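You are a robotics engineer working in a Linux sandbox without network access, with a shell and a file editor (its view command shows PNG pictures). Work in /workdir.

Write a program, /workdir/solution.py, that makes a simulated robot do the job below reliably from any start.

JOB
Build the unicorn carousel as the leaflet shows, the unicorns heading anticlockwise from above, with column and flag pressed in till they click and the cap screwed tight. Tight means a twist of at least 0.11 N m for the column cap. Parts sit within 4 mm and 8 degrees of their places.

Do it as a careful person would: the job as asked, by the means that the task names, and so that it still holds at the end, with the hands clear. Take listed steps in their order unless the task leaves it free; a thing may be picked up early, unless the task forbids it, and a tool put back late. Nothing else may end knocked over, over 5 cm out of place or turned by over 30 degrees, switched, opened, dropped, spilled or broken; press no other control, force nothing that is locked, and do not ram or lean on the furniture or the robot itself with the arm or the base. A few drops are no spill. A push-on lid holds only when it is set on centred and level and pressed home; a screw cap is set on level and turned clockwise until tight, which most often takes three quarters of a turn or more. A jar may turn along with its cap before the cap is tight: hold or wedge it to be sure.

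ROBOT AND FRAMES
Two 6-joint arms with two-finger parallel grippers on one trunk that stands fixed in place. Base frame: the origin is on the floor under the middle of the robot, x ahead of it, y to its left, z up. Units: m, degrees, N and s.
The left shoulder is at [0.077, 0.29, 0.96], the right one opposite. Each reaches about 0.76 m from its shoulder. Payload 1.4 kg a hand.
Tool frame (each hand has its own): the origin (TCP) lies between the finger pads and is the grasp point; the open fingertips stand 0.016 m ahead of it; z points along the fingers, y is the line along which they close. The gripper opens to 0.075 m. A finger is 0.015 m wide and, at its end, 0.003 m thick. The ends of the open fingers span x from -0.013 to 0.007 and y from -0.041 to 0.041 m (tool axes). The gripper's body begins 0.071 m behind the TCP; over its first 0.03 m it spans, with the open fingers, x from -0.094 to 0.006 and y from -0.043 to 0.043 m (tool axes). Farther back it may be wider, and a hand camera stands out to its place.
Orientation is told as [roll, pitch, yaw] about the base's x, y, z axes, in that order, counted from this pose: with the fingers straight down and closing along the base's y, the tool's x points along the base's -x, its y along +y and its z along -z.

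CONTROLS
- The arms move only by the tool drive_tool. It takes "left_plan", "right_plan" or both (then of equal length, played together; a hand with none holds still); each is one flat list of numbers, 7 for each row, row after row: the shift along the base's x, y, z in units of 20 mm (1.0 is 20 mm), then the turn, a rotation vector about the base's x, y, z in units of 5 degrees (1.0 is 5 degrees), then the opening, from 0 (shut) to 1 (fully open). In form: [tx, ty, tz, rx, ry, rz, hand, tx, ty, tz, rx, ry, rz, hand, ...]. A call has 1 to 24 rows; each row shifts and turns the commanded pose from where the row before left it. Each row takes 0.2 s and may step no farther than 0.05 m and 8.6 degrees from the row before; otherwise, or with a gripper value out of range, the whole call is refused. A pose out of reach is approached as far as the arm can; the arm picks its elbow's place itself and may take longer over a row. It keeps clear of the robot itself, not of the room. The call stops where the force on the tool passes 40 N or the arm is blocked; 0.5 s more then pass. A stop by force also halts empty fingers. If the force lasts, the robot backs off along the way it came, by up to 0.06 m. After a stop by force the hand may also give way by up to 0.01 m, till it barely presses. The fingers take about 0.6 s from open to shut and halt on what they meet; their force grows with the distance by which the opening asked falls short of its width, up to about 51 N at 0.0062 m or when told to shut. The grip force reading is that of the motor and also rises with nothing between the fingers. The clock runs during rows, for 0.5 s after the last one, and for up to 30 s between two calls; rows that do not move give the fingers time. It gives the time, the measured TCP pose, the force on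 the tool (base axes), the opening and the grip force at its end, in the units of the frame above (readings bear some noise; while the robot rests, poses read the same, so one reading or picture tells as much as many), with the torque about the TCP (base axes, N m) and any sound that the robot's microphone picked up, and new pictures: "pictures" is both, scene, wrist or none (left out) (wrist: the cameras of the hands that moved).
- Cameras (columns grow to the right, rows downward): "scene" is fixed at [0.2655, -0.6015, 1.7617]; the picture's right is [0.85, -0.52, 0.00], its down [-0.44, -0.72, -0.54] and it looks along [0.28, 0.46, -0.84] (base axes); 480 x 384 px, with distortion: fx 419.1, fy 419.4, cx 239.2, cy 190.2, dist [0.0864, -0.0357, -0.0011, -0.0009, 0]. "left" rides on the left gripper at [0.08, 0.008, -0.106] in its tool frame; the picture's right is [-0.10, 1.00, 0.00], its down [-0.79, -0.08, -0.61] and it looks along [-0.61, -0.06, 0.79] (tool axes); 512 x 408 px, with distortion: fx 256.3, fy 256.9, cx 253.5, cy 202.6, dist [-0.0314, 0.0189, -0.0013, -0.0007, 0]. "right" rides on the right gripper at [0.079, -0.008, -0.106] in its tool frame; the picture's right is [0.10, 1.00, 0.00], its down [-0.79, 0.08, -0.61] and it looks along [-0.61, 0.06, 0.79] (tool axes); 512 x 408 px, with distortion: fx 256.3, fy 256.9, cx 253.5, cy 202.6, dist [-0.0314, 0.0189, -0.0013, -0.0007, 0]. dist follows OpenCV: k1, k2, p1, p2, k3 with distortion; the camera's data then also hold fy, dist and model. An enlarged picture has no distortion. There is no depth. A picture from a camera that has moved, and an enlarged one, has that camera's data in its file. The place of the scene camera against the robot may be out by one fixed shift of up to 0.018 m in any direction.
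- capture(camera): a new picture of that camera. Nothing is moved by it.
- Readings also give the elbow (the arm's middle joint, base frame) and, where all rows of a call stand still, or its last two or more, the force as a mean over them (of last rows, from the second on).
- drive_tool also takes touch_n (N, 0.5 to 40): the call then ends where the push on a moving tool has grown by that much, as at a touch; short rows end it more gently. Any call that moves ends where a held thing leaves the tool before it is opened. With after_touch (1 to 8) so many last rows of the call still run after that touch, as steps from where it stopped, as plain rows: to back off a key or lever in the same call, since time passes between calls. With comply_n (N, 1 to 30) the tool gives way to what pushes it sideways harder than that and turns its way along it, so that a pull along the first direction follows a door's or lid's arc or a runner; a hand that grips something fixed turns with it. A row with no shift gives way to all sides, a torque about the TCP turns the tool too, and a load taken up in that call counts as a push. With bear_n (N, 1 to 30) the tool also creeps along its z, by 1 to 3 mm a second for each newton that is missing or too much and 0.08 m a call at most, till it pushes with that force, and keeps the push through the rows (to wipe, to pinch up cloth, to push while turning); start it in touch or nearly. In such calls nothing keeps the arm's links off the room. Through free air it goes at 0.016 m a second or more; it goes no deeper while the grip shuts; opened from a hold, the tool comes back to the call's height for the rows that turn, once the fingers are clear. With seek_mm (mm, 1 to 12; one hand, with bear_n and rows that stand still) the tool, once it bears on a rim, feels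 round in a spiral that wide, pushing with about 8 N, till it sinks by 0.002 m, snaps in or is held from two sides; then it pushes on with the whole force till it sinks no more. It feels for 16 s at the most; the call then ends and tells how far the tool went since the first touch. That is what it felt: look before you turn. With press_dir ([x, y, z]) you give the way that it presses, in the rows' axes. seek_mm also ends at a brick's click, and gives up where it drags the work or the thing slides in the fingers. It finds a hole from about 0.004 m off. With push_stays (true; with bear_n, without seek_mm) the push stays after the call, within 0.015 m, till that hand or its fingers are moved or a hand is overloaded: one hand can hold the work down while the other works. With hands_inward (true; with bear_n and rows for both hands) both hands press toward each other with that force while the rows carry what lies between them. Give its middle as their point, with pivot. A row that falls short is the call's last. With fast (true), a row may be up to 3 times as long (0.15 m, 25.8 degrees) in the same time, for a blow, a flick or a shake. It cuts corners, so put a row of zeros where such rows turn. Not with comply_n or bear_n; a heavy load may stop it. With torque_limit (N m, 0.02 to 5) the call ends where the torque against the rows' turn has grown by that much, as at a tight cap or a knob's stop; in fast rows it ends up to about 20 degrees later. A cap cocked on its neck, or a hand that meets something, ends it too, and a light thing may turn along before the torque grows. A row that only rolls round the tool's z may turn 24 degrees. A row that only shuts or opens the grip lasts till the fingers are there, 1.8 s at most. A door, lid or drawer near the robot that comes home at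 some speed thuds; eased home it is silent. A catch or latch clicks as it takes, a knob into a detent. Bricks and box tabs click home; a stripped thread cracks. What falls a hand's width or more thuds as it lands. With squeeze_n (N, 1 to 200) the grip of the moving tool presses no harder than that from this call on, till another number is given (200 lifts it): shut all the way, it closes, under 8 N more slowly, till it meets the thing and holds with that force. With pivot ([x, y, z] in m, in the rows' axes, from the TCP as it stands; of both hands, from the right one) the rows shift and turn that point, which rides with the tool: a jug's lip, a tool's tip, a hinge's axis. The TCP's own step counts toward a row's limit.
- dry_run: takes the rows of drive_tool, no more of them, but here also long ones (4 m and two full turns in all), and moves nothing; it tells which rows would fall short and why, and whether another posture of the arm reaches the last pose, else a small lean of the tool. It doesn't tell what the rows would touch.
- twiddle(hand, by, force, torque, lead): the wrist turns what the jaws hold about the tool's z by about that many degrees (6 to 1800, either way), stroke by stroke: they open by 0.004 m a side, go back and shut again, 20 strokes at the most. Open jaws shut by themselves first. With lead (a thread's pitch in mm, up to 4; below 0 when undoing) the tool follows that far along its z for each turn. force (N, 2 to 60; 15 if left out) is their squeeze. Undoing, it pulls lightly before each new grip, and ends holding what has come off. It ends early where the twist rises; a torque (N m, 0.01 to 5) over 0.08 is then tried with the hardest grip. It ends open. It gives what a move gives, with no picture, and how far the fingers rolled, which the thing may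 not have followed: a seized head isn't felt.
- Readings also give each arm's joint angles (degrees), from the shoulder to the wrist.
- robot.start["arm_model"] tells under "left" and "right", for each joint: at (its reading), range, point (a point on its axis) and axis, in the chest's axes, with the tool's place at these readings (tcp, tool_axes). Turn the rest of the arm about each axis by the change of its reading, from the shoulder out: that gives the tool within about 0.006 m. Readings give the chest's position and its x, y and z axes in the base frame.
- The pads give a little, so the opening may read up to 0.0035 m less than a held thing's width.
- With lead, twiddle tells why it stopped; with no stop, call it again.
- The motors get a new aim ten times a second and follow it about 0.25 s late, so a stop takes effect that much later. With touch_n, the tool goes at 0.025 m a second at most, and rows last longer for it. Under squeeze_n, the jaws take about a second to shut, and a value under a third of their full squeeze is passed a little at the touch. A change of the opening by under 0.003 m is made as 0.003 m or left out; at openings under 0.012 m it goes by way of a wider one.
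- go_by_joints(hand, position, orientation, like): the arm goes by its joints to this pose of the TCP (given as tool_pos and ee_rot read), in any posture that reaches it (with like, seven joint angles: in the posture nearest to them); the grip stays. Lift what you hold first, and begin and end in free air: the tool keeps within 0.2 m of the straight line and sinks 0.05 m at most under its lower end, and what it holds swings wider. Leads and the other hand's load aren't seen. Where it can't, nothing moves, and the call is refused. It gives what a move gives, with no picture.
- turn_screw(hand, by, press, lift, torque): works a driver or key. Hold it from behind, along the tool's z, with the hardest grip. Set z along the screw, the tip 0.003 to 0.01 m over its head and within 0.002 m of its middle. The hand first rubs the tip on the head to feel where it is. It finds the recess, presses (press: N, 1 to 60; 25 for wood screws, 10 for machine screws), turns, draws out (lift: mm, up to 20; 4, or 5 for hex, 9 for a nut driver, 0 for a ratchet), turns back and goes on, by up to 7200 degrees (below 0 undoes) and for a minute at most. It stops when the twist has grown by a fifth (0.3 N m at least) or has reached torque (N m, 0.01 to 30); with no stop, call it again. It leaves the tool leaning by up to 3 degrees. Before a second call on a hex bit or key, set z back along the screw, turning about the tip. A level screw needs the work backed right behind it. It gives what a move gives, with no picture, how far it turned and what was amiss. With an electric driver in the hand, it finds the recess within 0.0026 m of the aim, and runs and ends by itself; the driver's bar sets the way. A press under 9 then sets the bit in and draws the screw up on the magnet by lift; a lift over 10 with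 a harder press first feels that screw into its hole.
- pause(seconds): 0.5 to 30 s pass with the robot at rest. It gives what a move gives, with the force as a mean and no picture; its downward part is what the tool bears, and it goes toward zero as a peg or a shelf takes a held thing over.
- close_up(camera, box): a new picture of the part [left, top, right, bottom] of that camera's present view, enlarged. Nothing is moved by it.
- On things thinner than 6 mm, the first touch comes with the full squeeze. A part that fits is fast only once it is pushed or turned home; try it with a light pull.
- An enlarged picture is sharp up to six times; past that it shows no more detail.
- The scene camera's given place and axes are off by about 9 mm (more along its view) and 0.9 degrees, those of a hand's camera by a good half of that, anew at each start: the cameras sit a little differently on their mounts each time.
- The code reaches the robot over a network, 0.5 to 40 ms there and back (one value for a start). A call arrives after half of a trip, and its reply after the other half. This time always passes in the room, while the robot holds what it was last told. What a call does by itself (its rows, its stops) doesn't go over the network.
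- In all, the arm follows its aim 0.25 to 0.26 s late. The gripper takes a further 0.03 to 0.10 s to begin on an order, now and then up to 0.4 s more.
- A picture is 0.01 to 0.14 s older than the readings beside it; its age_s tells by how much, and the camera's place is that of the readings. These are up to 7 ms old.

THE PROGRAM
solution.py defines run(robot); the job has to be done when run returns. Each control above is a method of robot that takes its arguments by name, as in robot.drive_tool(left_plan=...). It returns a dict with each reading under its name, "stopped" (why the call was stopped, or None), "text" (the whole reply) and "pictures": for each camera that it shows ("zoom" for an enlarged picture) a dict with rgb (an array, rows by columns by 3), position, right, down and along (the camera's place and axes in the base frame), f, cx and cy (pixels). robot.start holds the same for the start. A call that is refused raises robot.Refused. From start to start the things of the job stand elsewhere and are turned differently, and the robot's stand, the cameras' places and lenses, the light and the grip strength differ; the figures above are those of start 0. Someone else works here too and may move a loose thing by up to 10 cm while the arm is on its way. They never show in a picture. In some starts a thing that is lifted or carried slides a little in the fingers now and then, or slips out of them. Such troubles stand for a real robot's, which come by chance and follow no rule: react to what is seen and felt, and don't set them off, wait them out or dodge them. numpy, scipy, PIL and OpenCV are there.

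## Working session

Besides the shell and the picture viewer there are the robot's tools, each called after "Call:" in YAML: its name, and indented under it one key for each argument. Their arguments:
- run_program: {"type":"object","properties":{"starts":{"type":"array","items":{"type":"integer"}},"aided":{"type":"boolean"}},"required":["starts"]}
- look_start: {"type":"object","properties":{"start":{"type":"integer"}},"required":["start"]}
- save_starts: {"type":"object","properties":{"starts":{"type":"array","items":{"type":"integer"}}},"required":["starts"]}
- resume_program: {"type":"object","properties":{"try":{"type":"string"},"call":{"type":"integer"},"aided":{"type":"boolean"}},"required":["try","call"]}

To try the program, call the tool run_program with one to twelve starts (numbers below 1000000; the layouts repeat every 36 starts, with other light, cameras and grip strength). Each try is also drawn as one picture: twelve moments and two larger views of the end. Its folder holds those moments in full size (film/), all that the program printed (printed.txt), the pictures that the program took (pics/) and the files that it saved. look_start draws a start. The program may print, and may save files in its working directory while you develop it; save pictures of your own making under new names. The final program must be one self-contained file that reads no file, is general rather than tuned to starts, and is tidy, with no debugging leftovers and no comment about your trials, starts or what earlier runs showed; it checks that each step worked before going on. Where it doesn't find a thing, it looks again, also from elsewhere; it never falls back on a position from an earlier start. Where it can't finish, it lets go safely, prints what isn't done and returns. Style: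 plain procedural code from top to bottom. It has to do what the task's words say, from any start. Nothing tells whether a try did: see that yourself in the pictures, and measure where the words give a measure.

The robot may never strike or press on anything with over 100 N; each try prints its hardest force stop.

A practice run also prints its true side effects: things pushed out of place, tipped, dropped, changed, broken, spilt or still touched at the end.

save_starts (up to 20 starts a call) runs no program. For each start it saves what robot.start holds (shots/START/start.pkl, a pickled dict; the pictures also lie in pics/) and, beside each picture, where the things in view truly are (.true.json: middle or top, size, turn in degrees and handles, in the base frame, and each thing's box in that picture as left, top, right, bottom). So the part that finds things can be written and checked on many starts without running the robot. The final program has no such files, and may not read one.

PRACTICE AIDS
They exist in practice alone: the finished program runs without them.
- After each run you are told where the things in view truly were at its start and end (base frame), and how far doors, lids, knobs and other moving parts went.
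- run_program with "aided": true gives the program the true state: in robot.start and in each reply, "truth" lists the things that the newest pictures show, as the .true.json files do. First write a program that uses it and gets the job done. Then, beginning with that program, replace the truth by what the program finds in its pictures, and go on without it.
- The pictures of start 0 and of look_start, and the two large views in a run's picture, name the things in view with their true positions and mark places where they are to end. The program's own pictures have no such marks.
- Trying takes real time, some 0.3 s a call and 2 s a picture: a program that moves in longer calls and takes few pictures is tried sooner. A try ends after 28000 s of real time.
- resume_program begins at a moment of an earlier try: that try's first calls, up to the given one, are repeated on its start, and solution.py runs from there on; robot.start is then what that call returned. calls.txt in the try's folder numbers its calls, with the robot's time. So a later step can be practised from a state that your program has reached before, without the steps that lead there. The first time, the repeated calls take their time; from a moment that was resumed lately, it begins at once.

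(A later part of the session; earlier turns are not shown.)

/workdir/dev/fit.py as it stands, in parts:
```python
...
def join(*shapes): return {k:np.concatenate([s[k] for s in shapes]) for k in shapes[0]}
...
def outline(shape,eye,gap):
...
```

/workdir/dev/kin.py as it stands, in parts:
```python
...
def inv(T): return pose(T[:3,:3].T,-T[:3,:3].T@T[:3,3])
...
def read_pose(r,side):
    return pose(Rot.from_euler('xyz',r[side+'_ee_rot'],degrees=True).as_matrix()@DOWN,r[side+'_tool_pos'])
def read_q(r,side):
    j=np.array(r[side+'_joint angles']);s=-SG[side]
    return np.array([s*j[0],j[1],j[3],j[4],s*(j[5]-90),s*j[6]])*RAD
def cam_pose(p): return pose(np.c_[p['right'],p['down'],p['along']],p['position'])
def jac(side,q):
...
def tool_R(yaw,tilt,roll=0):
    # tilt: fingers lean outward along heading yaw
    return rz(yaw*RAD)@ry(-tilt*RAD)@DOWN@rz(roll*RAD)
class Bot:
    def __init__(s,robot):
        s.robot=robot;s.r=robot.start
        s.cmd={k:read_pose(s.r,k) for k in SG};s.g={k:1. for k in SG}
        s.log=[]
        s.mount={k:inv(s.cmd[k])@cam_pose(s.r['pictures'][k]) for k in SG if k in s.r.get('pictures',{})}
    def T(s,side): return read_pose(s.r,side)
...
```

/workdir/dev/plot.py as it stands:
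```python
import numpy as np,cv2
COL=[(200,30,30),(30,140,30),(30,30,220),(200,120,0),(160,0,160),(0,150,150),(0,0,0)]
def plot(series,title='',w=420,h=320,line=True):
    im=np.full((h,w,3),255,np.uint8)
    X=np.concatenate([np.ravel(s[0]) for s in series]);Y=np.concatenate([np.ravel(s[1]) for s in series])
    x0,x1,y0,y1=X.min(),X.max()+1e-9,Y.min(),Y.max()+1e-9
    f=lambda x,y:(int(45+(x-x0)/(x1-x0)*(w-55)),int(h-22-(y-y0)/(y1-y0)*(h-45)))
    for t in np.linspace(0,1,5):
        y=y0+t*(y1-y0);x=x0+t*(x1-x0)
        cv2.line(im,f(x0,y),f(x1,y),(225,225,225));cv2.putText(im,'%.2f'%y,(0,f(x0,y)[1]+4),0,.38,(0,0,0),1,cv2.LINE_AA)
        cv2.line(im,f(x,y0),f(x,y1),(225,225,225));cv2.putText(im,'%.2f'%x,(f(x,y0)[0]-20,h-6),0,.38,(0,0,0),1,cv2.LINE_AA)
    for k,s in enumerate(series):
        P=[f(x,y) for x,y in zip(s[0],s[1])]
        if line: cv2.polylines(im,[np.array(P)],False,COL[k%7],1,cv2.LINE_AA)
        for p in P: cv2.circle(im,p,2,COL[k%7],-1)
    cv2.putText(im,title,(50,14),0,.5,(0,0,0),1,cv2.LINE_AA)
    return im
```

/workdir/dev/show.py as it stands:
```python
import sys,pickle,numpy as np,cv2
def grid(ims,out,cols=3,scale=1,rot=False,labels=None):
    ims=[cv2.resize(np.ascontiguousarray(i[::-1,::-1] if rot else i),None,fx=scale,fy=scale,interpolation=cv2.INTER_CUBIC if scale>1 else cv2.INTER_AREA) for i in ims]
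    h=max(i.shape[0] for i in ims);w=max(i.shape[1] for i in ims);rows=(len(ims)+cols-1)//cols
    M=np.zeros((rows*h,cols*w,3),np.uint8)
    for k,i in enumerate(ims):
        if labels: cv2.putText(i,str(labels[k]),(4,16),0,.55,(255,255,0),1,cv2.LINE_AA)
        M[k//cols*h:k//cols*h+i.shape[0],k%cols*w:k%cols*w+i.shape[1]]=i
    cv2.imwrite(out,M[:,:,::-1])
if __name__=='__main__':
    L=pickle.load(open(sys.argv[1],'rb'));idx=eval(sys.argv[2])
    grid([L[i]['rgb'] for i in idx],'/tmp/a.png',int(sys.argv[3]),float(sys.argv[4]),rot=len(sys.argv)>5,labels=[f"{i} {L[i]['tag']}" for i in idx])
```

```bash
cd /workdir; cat dev/cal3.py dev/cal4.py; sed -n 1,14p dev/cal1.py
```

```text
from fit import *
from plot import plot; from show import grid
from scipy.optimize import least_squares
out=pickle.load(open('cal.pkl','rb'));s='right'
def grav(q):
    F=frames(s,q);m=[(1,[0,0,.13],1.4),(2,[-.05,0,.12],1.0),(3,[0,0,.05],.45),(4,[0,0,.02],.35),(5,[0,0,.07],.65)]
    t=np.zeros(6)
    for i,k in enumerate((2,1,1,1,0,2)):
        for j,c,w in m:
            if j>=i: t[i]+=F[i][:3,k]@np.cross(xf(F[j],np.array(c))-F[i][:3,3],[0,0,-9.81*w])
    return t
def tw(d): return pose(rv(d[3:]),d[:3])
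def df(A,B): E=inv(A)@B; return np.r_[E[:3,3],vr(E[:3,:3])]
ims=[]
def gn(res,x):
    for it in range(3):
        r=res(x);J=np.array([(res(x+1e-6*e)-r)/1e-6 for e in np.eye(len(x))]).T
        w=1/np.sqrt(1+(r/3)**2) if it else np.ones(len(r));w[360:]=1
        x=x-np.linalg.lstsq(J*w[:,None],r*w,rcond=None)[0]
    return x
for st,(Td,rows) in out.items():
    M=np.mean([inv(read_pose(r['reading'],s))@r['Cr'] for r in rows],0);U,_,V=np.linalg.svd(M[:3,:3]);M[:3,:3]=U@V
    Q=np.array([ik(s,r['Cr']@inv(M)) for r in rows]);G=np.array([grav(q) for q in Q]);E=np.array([r['qcmd'] for r in rows])-Q
    raw=np.array([df(r['Cr'],r['C']) for r in rows]);print(st,'raw mean',raw.mean(0)*[1e3,1e3,1e3,57,57,57],'sd',raw.std(0)*[1e3,1e3,1e3,57,57,57])
    for name,feat in (('off',[]),('+grav',[G]),('+dir',[G,np.tanh(E/.004)]),('+sign g',[G,np.tanh(E/.004),np.tanh(G/.1)]),('+scale',[G,np.tanh(E/.004),np.tanh(G/.1),Q]),('+sin',[G,np.tanh(E/.004),np.tanh(G/.1),np.sin(Q),np.cos(Q)])):
        F=np.array([np.ones_like(Q)]+feat)
        def res(x,rs=False):
            dq=(F*x[12:].reshape(-1,1,6)).sum(0);W=Td@tw(x[:6])@inv(Td)
            R=np.array([df(fk(s,q+d)@M@tw(x[6:12]),W@r['C']) for q,d,r in zip(Q,dq,rows)])
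            if rs: return R,dq,W
            return np.r_[(R/([.0005]*3+[.002]*3))[:60].ravel(),x[:6]/([.0004]*3+[.0005,.0005,.005]),x[6:12]/([.004]*3+[.007]*3),x[12:]/.05]
        x=gn(res,np.zeros(12+6*len(F)));R,dq,W=res(x,True)
        print(name,'res',np.round(R[:60].std(0)*[1e3,1e3,1e3,57,57,57],2))
        if name in('+dir','+sign g','+scale'): print(' deck',x[:6]*1e3,'mount',x[6:12]*[1e3,1e3,1e3,57,57,57]);print(np.round(x[12:].reshape(-1,6)/RAD,2))
        if name=='+sign g':
            Qt=np.array([ik(s,W@r['C']@inv(M@tw(x[6:12]))) for r in rows]);D=(Qt-Q)/RAD
            if st==4:
              ims+=[plot([(G[:60,j] if j not in(0,5) else Q[:60,j]/RAD,D[:60,j])],f'dq{j+1} vs grav',line=False,w=330,h=260) for j in range(6)]
            ims+=[plot([(Q[60:,j]/RAD,D[60:,j])],f'ramp dq{j+1} vs q',w=330,h=260) for j in range(6)]
grid(ims,'/tmp/a.png',6)
from fit import *
exec(open('cal3.py').read().split('ims=[]')[0].split('import least_squares')[1])
def fk2(q,e):
    T=pose(rz(q[0]),[.06,-.3,.96])
    T=pose(rv([e[0],e[1],0]),T[:3,3]+e[2:5])@pose(rz(q[0]),[0,0,0])
    for i,(R,p) in enumerate(((ry(q[1]),[.02,0,0]),(ry(q[2]),[0,0,.264]),(ry(q[3]),[-.06,0,.245]),(rx(q[4]),[0,0,.074]),(rz(q[5]),[0,0,0]))):
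        T=T@tw(e[5+6*i:11+6*i])@pose(R,p)
    return T@pose(np.eye(3),[.044,0,.1663])
def gn(res,x):
    for it in range(3):
        r=res(x);J=np.array([(res(x+1e-6*e)-r)/1e-6 for e in np.eye(len(x))]).T
        x=x-np.linalg.lstsq(J,r,rcond=None)[0]
    return x,np.sqrt(np.diag(np.linalg.inv(J.T@J)))
for st,(Td,rows) in out.items():
    rows=rows[:60]
    M=np.mean([inv(read_pose(r['reading'],s))@r['Cr'] for r in rows],0);U,_,V=np.linalg.svd(M[:3,:3]);M[:3,:3]=U@V
    Q=np.array([ik(s,r['Cr']@inv(M)) for r in rows]);G=np.array([grav(q) for q in Q]);E=np.array([r['qcmd'] for r in rows])-Q
    print(st,'q vs read',np.round((Q-np.array([read_q(r['reading'],s) for r in rows])).std(0)/RAD,2))
    F=np.array([np.ones_like(Q),G-G.mean(0),np.tanh(E/.004)])
    for name,sig in (('base t',[0,0,1,1,1]+[0]*30),('base tr',[1]*5+[0]*30),('links',[0]*5+[1,1,1,0,0,0]*5),('all',[1]*35)):
        sig=np.array(sig)*.005+1e-7
        def res(x,rs=False):
            dq=(F*x[12:30].reshape(-1,1,6)).sum(0);W=Td@tw(x[:6])@inv(Td)
            R=np.array([df(fk2(q+d,x[30:])@M@tw(x[6:12]),W@r['C']) for q,d,r in zip(Q,dq,rows)])
            if rs: return R
            return np.r_[(R/([.0003]*3+[.001]*3)).ravel(),x[:6]/([.0003]*3+[.0003,.0003,.005]),x[6:12]/([.004]*3+[.007]*3),x[12:30]/.05,x[30:]/sig]
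        x,sd=gn(res,np.zeros(65));R=res(x,True)
        print(name,'res',np.round(R.std(0)*[1e3,1e3,1e3,57,57,57],2),'deck',np.round(x[:6]*1e3,1),'mount',np.round(x[6:12]*[1e3,1e3,1e3,57,57,57],1))
        if name in('base tr','all'):
            print(np.round(x[12:30].reshape(-1,6)/RAD,2));print(np.round(x[30:35]*1e3,1))
        if name=='all': print(np.round(x[35:].reshape(-1,6)*1e3,1))
from fit import *
from show import grid
from scipy.optimize import least_squares
L=pickle.load(open('../runs/007_start4/log.pkl','rb'))[:60]
T=pose(rz((-93)*RAD),[.525,-.244,.749])
par=dict(R=75,h=15,ro=25.3,ri=22.3,H=31,hr=3.,pr=56,cr=4.2)
for it in range(3):
    D=deck(**par);res=[locate_cam(p,cam_pose(p),[(D,T)]) for p in L]
    print(np.mean([r[2] for r in res]),np.min([r[2] for r in res]),np.mean([r[3] for r in res]))
    # per-rim (dr,dz) regress, poses marginalised
    ids=sorted({i for r in res for i in r[4][0][2]['ids'] if i<100});K=len(ids)
    Hs=np.zeros((2*K+1,2*K+1));gs=np.zeros(2*K+1)
    for p,(C,_,q,_,cues) in zip(L,res):
        if q<.5: continue
```

```bash
mkdir -p /workdir/src; cd /workdir
cat > build.py <<'EOF'
#!/usr/bin/env python3
import sys,glob,re
arg=sys.argv[1] if len(sys.argv)>1 else ''
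parts=[open(f).read().rstrip('\n') for f in sorted(glob.glob('/workdir/src/[0-9]*.py'))]
text='\n\n\n'.join(parts)+'\n'
if arg=='final':
    text=''.join(l for l in text.splitlines(True) if not l.rstrip().endswith('#D'))
else:
    text+='\n'+open('/workdir/dev/debug.py').read()
    open('/workdir/dev/lib.py','w').write(text)
    if arg=='lib': sys.exit()
    if arg: text+='\n'+open(arg).read()
compile(text,'solution.py','exec')
open('/workdir/solution.py','w').write(text)
EOF
chmod +x build.py
cat > src/10_poses.py <<'EOF'
"""Build the unicorn carousel with two soft arms and their hand cameras.

The arms are first calibrated on the carousel's base. Every part is found by its colour and then
located by fitting its outline. Grasps and paths are sampled and checked against a model of the
table. While one hand brings a part to its place the other one watches, so that each fit is
aimed from two views. Poses are 4 x 4 matrices in the base frame; the tables of shapes are in mm.
"""
import itertools

import cv2
import numpy as np
from numpy.linalg import inv, norm
from scipy.optimize import least_squares
from scipy.spatial.transform import Rotation

MM = 0.001
DEG = np.pi / 180
TABLE = 0.74
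UP = np.array([0.0, 0.0, 1.0])
X, Y, Z = 0, 1, 2
RANDOM = np.random.default_rng(0)
WORLD = {"robot": None, "arms": [], "things": [], "sounds": ""}


class Trouble(Exception):
    """A step did not work out; it may be tried again."""


# ---------------------------------------------------------------------------------------- poses

def shift(x=0.0, y=0.0, z=0.0):
    """Translations; like the other pose functions it takes arrays, too."""
    offset = np.stack(np.broadcast_arrays(x, y, z), -1)
    pose = np.tile(np.eye(4), offset.shape[:-1] + (1, 1))
    pose[..., :3, 3] = offset
    return pose


def turn(axis, angle):
    pose = shift(np.zeros_like(angle))
    i, j = (axis + 1) % 3, (axis + 2) % 3
    pose[..., i, i] = pose[..., j, j] = np.cos(angle)
    pose[..., j, i] = np.sin(angle)
    pose[..., i, j] = -np.sin(angle)
    return pose


def twist(vector):
    """The pose for a translation and a rotation vector."""
    pose = shift(*vector[:3])
    pose[:3, :3] = Rotation.from_rotvec(vector[3:]).as_matrix()
    return pose


def difference(pose, origin):
    """Translation and rotation vector from origin to pose, in the base frame's axes."""
    spin = pose[..., :3, :3] @ np.swapaxes(origin[..., :3, :3], -1, -2)
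    return np.concatenate([pose[..., :3, 3] - origin[..., :3, 3],
                           Rotation.from_matrix(spin).as_rotvec()], -1)


def nudged(pose, step):
    """The pose moved by a step as difference() tells it."""
    moved = twist(step) @ pose
    moved[:3, 3] = pose[:3, 3] + step[:3]
    return moved


def carry(pose, points):
    return np.asarray(points) @ np.swapaxes(pose[..., :3, :3], -1, -2) + (
        pose[..., :3, 3] if np.ndim(points) == 1 else pose[..., None, :3, 3])


def unit(vectors):
    return vectors / (norm(vectors, axis=-1, keepdims=True) + 1e-12)


def standing(point, axis=UP, front=(1.0, 0.01, 0.02)):
    """The pose at point with its z along axis and its x as near to front as can be."""
    axis = unit(np.asarray(axis, float))
    side = unit(np.cross(axis, front))
    pose = shift(*point)
    pose[:3, :3] = np.c_[np.cross(side, axis), side, axis]
    return pose


def bearing(vector):
    return np.arctan2(vector[..., 1], vector[..., 0])


def wrapped(angle, period=2 * np.pi):
    return (angle + period / 2) % period - period / 2


def lean(pose, axis=UP):
    return np.arccos(np.clip(pose[..., :3, 2] @ axis, -1, 1))


def hand_pose(heading, tilt):
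    """Fingers down, then tipped forward along the heading; the camera is on the near side."""
    return turn(Z, heading) @ turn(Y, np.pi - tilt)
EOF
cat > src/20_arm.py <<'EOF'
# ------------------------------------------------------------------------------------ arm model

JOINT_AXES = (Z, Y, Y, Y, X, Z)
JOINT_STEPS = [shift(*step) for step in [
    (0, 0, 0), (0.02, 0, 0), (0, 0, 0.264), (-0.06, 0, 0.245), (0, 0, 0.074), (0, 0, 0)]]
TOOL_STEP = np.array([0.044, 0.0, 0.1663])
LOWEST = np.array([-143, -80, 26, -83, -83, -113]) * DEG
HIGHEST = np.array([143, 112, 165, 83, 83, 113]) * DEG
LINK_MASSES = [(1, 1.4, (0, 0, 0.13)), (2, 1.0, (-0.05, 0, 0.12)), (3, 0.45, (0, 0, 0.05)),
               (4, 0.35, (0, 0, 0.02)), (5, 0.65, (0, 0, 0.07))]
STIFFNESS = np.array([80, 80, 80, 20, 10, 10])                      # N m per radian
FRICTION = np.array([0.35, 1.1, 0.7, 0.75, 0.5, 0.55]) * DEG        # lag behind the command
SCATTER = np.array([0.08, 0.1, 0.14, 0.15, 0.15, 0.08]) * DEG       # of where a joint stops
SAG = np.array([0, 0.05, 0, 0.35, 0.9, 0]) * DEG                    # per N m, unseen by the motors
PLAY = np.array([0.16, 0.05, 0.03, 0.04, 0.08, 0.07]) * DEG
JAW = 0.075


def link_frames(root, joints):
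    """The frames of the six links and of the tool."""
    frames = [root]
    for i, axis in enumerate(JOINT_AXES):
        frames.append(frames[-1] @ JOINT_STEPS[i] @ turn(axis, joints[..., i]))
    return np.stack(frames[1:] + [frames[-1] @ shift(*TOOL_STEP)], -3)


def tool_pose(root, joints):
    return link_frames(root, joints)[..., 6, :, :]


def solve_joints(root, tool):
    """Joint angles for tool poses; NaN where they are out of reach."""
    wrist = inv(root) @ tool @ shift(*-TOOL_STEP)
    swing = bearing(wrist[..., :3, 3])
    flat = turn(Z, -swing) @ wrist
    pitch = wrapped(np.arctan2(flat[..., 0, 2], flat[..., 2, 2]) - np.pi / 2) + np.pi / 2
    out = flat[..., 0, 3] - 0.02 - 0.074 * np.sin(pitch)
    high = flat[..., 2, 3] - 0.074 * np.cos(pitch)
    upper, fore = 0.264, np.hypot(0.06, 0.245)
    cosine = (out ** 2 + high ** 2 - upper ** 2 - fore ** 2) / (2 * upper * fore)
    bend = np.arccos(np.where(abs(cosine) <= 1, cosine, np.nan))
    shoulder = np.arctan2(out, high) - np.arctan2(fore * np.sin(bend), upper + fore * cosine)
    elbow = bend + np.arctan2(0.06, 0.245)
    return np.stack([swing, shoulder, elbow, pitch - shoulder - elbow,
                     np.arcsin(np.clip(-flat[..., 1, 2], -1, 1)),
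                     np.arctan2(flat[..., 1, 0], flat[..., 1, 1])], -1)


def leeway(joints):
    """How far the joints are from the ends of their ranges; negative if out of reach."""
    return np.nan_to_num(np.minimum(joints - LOWEST, HIGHEST - joints), nan=-1).min(-1)


def jacobian(frames, point):
    """How a point that rides on the tool shifts and turns with each joint."""
    axes = np.stack([frames[..., i, :3, axis] for i, axis in enumerate(JOINT_AXES)], -2)
    shifts = np.cross(axes, point[..., None, :] - frames[..., :6, :3, 3])
    return np.swapaxes(np.concatenate([shifts, axes], -1), -1, -2)


def weight_torques(joints):
    frames = link_frames(np.eye(4), joints)
    return sum(-9.81 * mass * jacobian(frames, carry(frames[..., link, :, :], centre))[..., 2, :]
               * (np.arange(6) <= link) for link, mass, centre in LINK_MASSES)


def bent(arm, joints):
    """By how much the links stand off from what the motors read."""
    return arm["offset"] + arm["sag"] * weight_torques(joints)


def posture(arm):
    return arm["read"] + bent(arm, arm["read"]) - arm["play"] * arm["slack"]


def tool_now(arm):
    return tool_pose(arm["root"], posture(arm))


def other(arm):
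    return next(one for one in WORLD["arms"] if one is not arm)


def read_tool(reply, side):
    pose = shift(*reply[side + "_tool_pos"])
    pose[:3, :3] = Rotation.from_euler("xyz", reply[side + "_ee_rot"], degrees=True).as_matrix()
    return pose @ turn(Y, np.pi)


def read_joints(arm, reply):
    """The motors' angles, refined by the tool pose, which is told with more digits."""
    told, flip = np.array(reply[arm["side"] + "_joint angles"]), -arm["sign"]
    joints = np.array([flip * told[0], told[1], told[3], told[4],
                       flip * (told[5] - 90), flip * told[6]]) * DEG
    frames = link_frames(arm["stand"], joints)
    scale = np.repeat([0.1 * MM, 0.1 * DEG, 0.1 * DEG, 0.1 * DEG], 3)
    matrix = np.r_[jacobian(frames, frames[6, :3, 3]), np.eye(6)] / scale[:, None]
    error = np.r_[difference(read_tool(reply, arm["side"]), frames[6]), np.zeros(6)] / scale
    return joints + np.linalg.lstsq(matrix, error, rcond=None)[0]


def new_arm(side, sign, start):
    picture = start["pictures"][side]
    camera = standing(picture["position"], picture["along"], picture["right"])
    mount = inv(read_tool(start, side)) @ camera
    stand = shift(0.06, 0.3 * sign, 0.96)
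    arm = {"side": side, "sign": sign, "stand": stand, "root": stand, "mount": mount,
           "given mount": mount, "offset": np.zeros(6), "sag": SAG, "play": PLAY,
           "slack": np.zeros(6), "lag": np.array([-FRICTION, FRICTION]), "opening": JAW,
           "width": JAW, "held": None, "grip": np.eye(4),
           "lens": {key: picture[key] for key in ("f", "cx", "cy")},
           "size": np.array(picture["rgb"].shape[1::-1])}
    arm["read"] = read_joints(arm, start)
    arm["command"] = arm["read"].copy()
    return arm
EOF
cat > src/30_motion.py <<'EOF'
# --------------------------------------------------------------------------------------- motion

def take_readings(reply):
    for arm in WORLD["arms"]:
        joints = read_joints(arm, reply)
        arm["slack"] = np.clip(arm["slack"] + (joints - arm["read"]) / arm["play"], -1, 1)
        arm["read"] = joints
        arm["width"] = reply[arm["side"] + "_grip_width"]
        arm["wrench"] = np.r_[reply[arm["side"] + "_force"], reply[arm["side"] + "_moment"]]
        if arm["held"]:
            arm["held"]["pose"] = tool_now(arm) @ arm["grip"]
    WORLD["reply"] = reply  #D


def drive(arm, commands, **options):
    """Send joint commands, one for each row or for several if it is a long step."""
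    joints = [arm["command"]]
    for command in commands:
        step = difference(*tool_pose(arm["stand"], np.array([command, joints[-1]])))
        count = int(max(norm(step[:3]) / 0.04, norm(step[3:]) / (7 * DEG),
                        abs(command - joints[-1]).max() / (9 * DEG))) + 1
        joints.extend(np.linspace(joints[-1], command, count + 1)[1:])
    poses = tool_pose(arm["stand"], np.array(joints))
    steps = difference(poses[1:], poses[:-1]) / np.repeat([0.02, 5 * DEG], 3)
    rows = np.c_[steps, np.full(len(steps), arm["opening"] / JAW)]
    for first in range(0, len(rows), 24):
        plan = rows[first:first + 24]
        reply = WORLD["robot"].drive_tool(**{arm["side"] + "_plan": plan.ravel().tolist()},
                                          **options)
        arm["command"] = joints[first + len(plan)]
        take_readings(reply)
        trace(arm, plan, reply)  #D
        if reply["stopped"]:
            arm["command"] = arm["read"].copy()
            raise Trouble(f"the {arm['side']} arm was stopped: {reply['stopped']}")


def lag_for(arm, way):
    """How far the command has to lead joints that move this way (+1 or -1), or rest (0)."""
    return arm["lag"].mean(0) + way * (arm["lag"][1] - arm["lag"][0]) / 2


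def command_for(arm, joints, way):
    return joints - bent(arm, joints) + arm["play"] * way + lag_for(arm, way)


def learn_lag(arm, way):
    """Update the lags of the joints that have just come to rest after moving this way."""
    error = np.clip(arm["command"] - arm["read"] - lag_for(arm, way), -DEG, DEG) * abs(way)
    arm["lag"] += error * np.array([0.35 - 0.15 * way, 0.35 + 0.15 * way])


def follow(arm, path, pace=0.035, learn=True):
    """Move through the postures of a path, gently at both ends; pace is the longest row."""
    path = np.vstack([posture(arm), path])
    hops = difference(*[tool_pose(arm["root"], ends) for ends in (path[1:], path[:-1])])
    lengths = np.maximum(norm(hops[:, :3], axis=1), 0.3 * abs(np.diff(path, axis=0)).max(1))
    marks = np.r_[0, np.cumsum(lengths + 1e-9)]
    count = int(marks[-1] / pace) + 3
    speed = np.minimum(np.minimum(np.arange(count) + 0.8, np.arange(count)[::-1] + 0.4), 2)
    where = np.cumsum(speed) / speed.sum() * marks[-1]
    rows = np.stack([np.interp(where, marks, column) for column in path.T], 1)
    anchor, way, commands = path[0], np.zeros(6), []
    for row in rows:
        moving = abs(row - anchor) > 0.25 * DEG
        way = np.where(moving, np.sign(row - anchor), way)
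        anchor = np.where(moving, row, anchor)
        commands.append(command_for(arm, row, way))
    drive(arm, commands)
    if learn:
        learn_lag(arm, way * (way * (path[-1] - rows[len(rows) // 2]) > 0.7 * DEG))


def line(arm, start, end):
    """The postures along a straight line between two tool poses."""
    step = difference(end, start)
    count = int(max(norm(step[:3]) / 0.01, norm(step[3:]) / (4 * DEG))) + 2
    poses = np.array([nudged(start, step * part) for part in np.linspace(0, 1, count)])
    joints = solve_joints(arm["root"], poses)
    if leeway(joints).min() < -3.5 * DEG:
        raise Trouble("a straight move is out of reach")
    return joints


def glide(arm, goal, pace=0.012, learn=True):
    follow(arm, line(arm, tool_now(arm), goal)[1:], pace, learn)


def settle(arm, goal, point, tolerance, tries=8):
    """Bring a point that rides on the tool precisely to where the goal pose puts it.

    Sticking joints cannot make small steps and stop with some scatter. So as few joints as
    will do are moved, each from a little way off, until the readings are within the tolerance
    (three shifts and three turns in the base frame's axes).
    """
    for _ in range(tries):
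        joints = posture(arm)
        frames = link_frames(arm["root"], joints)
        here = frames[6] @ shift(*point)
        error = difference(goal @ shift(*point), here) / tolerance
        if abs(error).max() < 1:
            return
        effect = jacobian(frames, here[:3, 3])
        scaled = effect / np.asarray(tolerance)[:, None]
        options = []
        for chosen in np.array(list(itertools.product((0, 1), repeat=6))[1:]):
            part = scaled * chosen
            change = np.linalg.solve(part.T @ part + np.eye(6) / (4 * DEG) ** 2, part.T @ error)
            cost = norm(error - part @ change) ** 2 + norm(part * SCATTER) ** 2
            options.append((cost, change, chosen))
        _, change, chosen = min(options, key=lambda option: option[0])
        short = abs(change) < 0.6 * DEG
        rising = short & (abs(effect[2]) > 0.1)
        way = np.where(rising, -np.sign(effect[2]), np.sign(change)) * chosen
        end = command_for(arm, joints + change, way)
        start = np.where(short, command_for(arm, joints + change - way * 0.7 * DEG, -way),
                         command_for(arm, joints, way))
        start = np.where(chosen, start, end)
        drive(arm, [start] * (1 + short[chosen > 0].any())
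              + [start + (end - start) * part for part in (0.45, 0.75, 0.92, 1)])
        learn_lag(arm, way)


def set_jaws(arm, opening, **options):
    arm["opening"] = float(np.clip(opening, 0, JAW))
    drive(arm, [arm["command"]], **options)
EOF
cat > dev/debug.py <<'EOF'
import pickle as _pk, time as _tm, os as _os
np.set_printoptions(precision=2,suppress=True,linewidth=170)
_DBG={'calls':0,'pics':[],'t0':_tm.time()}
def say(*a):
    with open('log.txt','a') as f: print(f"[{_DBG['calls']}|{WORLD.get('reply',{}).get('clock',0):.0f}]",*a,file=f)
def trace(arm,plan,reply):
    _DBG['calls']+=1
    if reply['stopped'] or reply.get('sound'): say('EVENT',arm['side'],reply['stopped'],reply.get('sound'))
def mm(v): return np.round(np.asarray(v)*1e3,1)
def dg(v): return np.round(np.asarray(v)/DEG,2)
def md(v): return f'{mm(v[:3])}{dg(v[3:])}'
def keep(name,obj): _pk.dump(obj,open(name+'.pkl','wb'))
def load(path): return _pk.load(open(path,'rb'))
EOF
touch src/99_run.py; ./build.py lib; cd dev; python3 - <<'EOF'
import lib as S, kin, numpy as np, pickle
st=pickle.load(open('../shots/0/start.pkl','rb'))
for side,sg in (('left',1),('right',-1)):
    a=S.new_arm(side,sg,st);print(S.dg(a['read']),S.dg(kin.read_q(st,side)),a['mount'],a['lens'],a['size'])
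    T=S.tool_pose(a['root'],a['read']);print(S.dg(S.solve_joints(a['root'],T)),S.weight_torques(a['read']), np.abs(S.hand_pose(.3,.5)[:3,:3]-kin.tool_R(.3/S.DEG,.5/S.DEG)).max())
print([k for k in st if k!='pictures'])
EOF
```

```text
[-29.6   12.73  94.66  72.37   0.75 -29.  ] [-29.6  12.7  94.7  72.4   0.7 -29. ] [[-0.0975 -0.787  -0.6092  0.0795]
 [ 0.9952 -0.0782 -0.0582  0.0083]
 [-0.0019 -0.612   0.7909 -0.1067]
 [ 0.      0.      0.      1.    ]] {'f': 256.3, 'cx': 253.5, 'cy': 202.6} [512 408]
[-29.6   12.73  94.66  72.37   0.75 -29.  ] [ 0.      6.6485  4.8571  0.0063 -0.0067 -0.    ] 1.1102230246251565e-16
[-32.42   5.67  95.3   79.42   0.12 -31.81] [-32.4   5.7  95.3  79.4   0.1 -31.8] [[ 0.0986 -0.7875 -0.6084  0.0799]
 [ 0.9951  0.0768  0.0618 -0.0077]
 [-0.002  -0.6115  0.7912 -0.1064]
 [ 0.      0.      0.      1.    ]] {'f': 256.3, 'cx': 253.5, 'cy': 202.6} [512 408]
[-32.42   5.67  95.3   79.42   0.12 -31.81] [ 0.      5.6262  4.8227 -0.0101 -0.0011 -0.    ] 1.1102230246251565e-16
['stopped', 'text', 'clock', 'left_tool_pos', 'left_ee_rot', 'left_force', 'left_moment', 'left_grip_width', 'left_gripper_force', 'left_joint angles', 'left_elbow', 'right_tool_pos', 'right_ee_rot', 'right_force', 'right_moment', 'right_grip_width', 'right_gripper_force', 'right_joint angles', 'right_elbow', 'chest position', 'chest axes', 'arm_model']
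```

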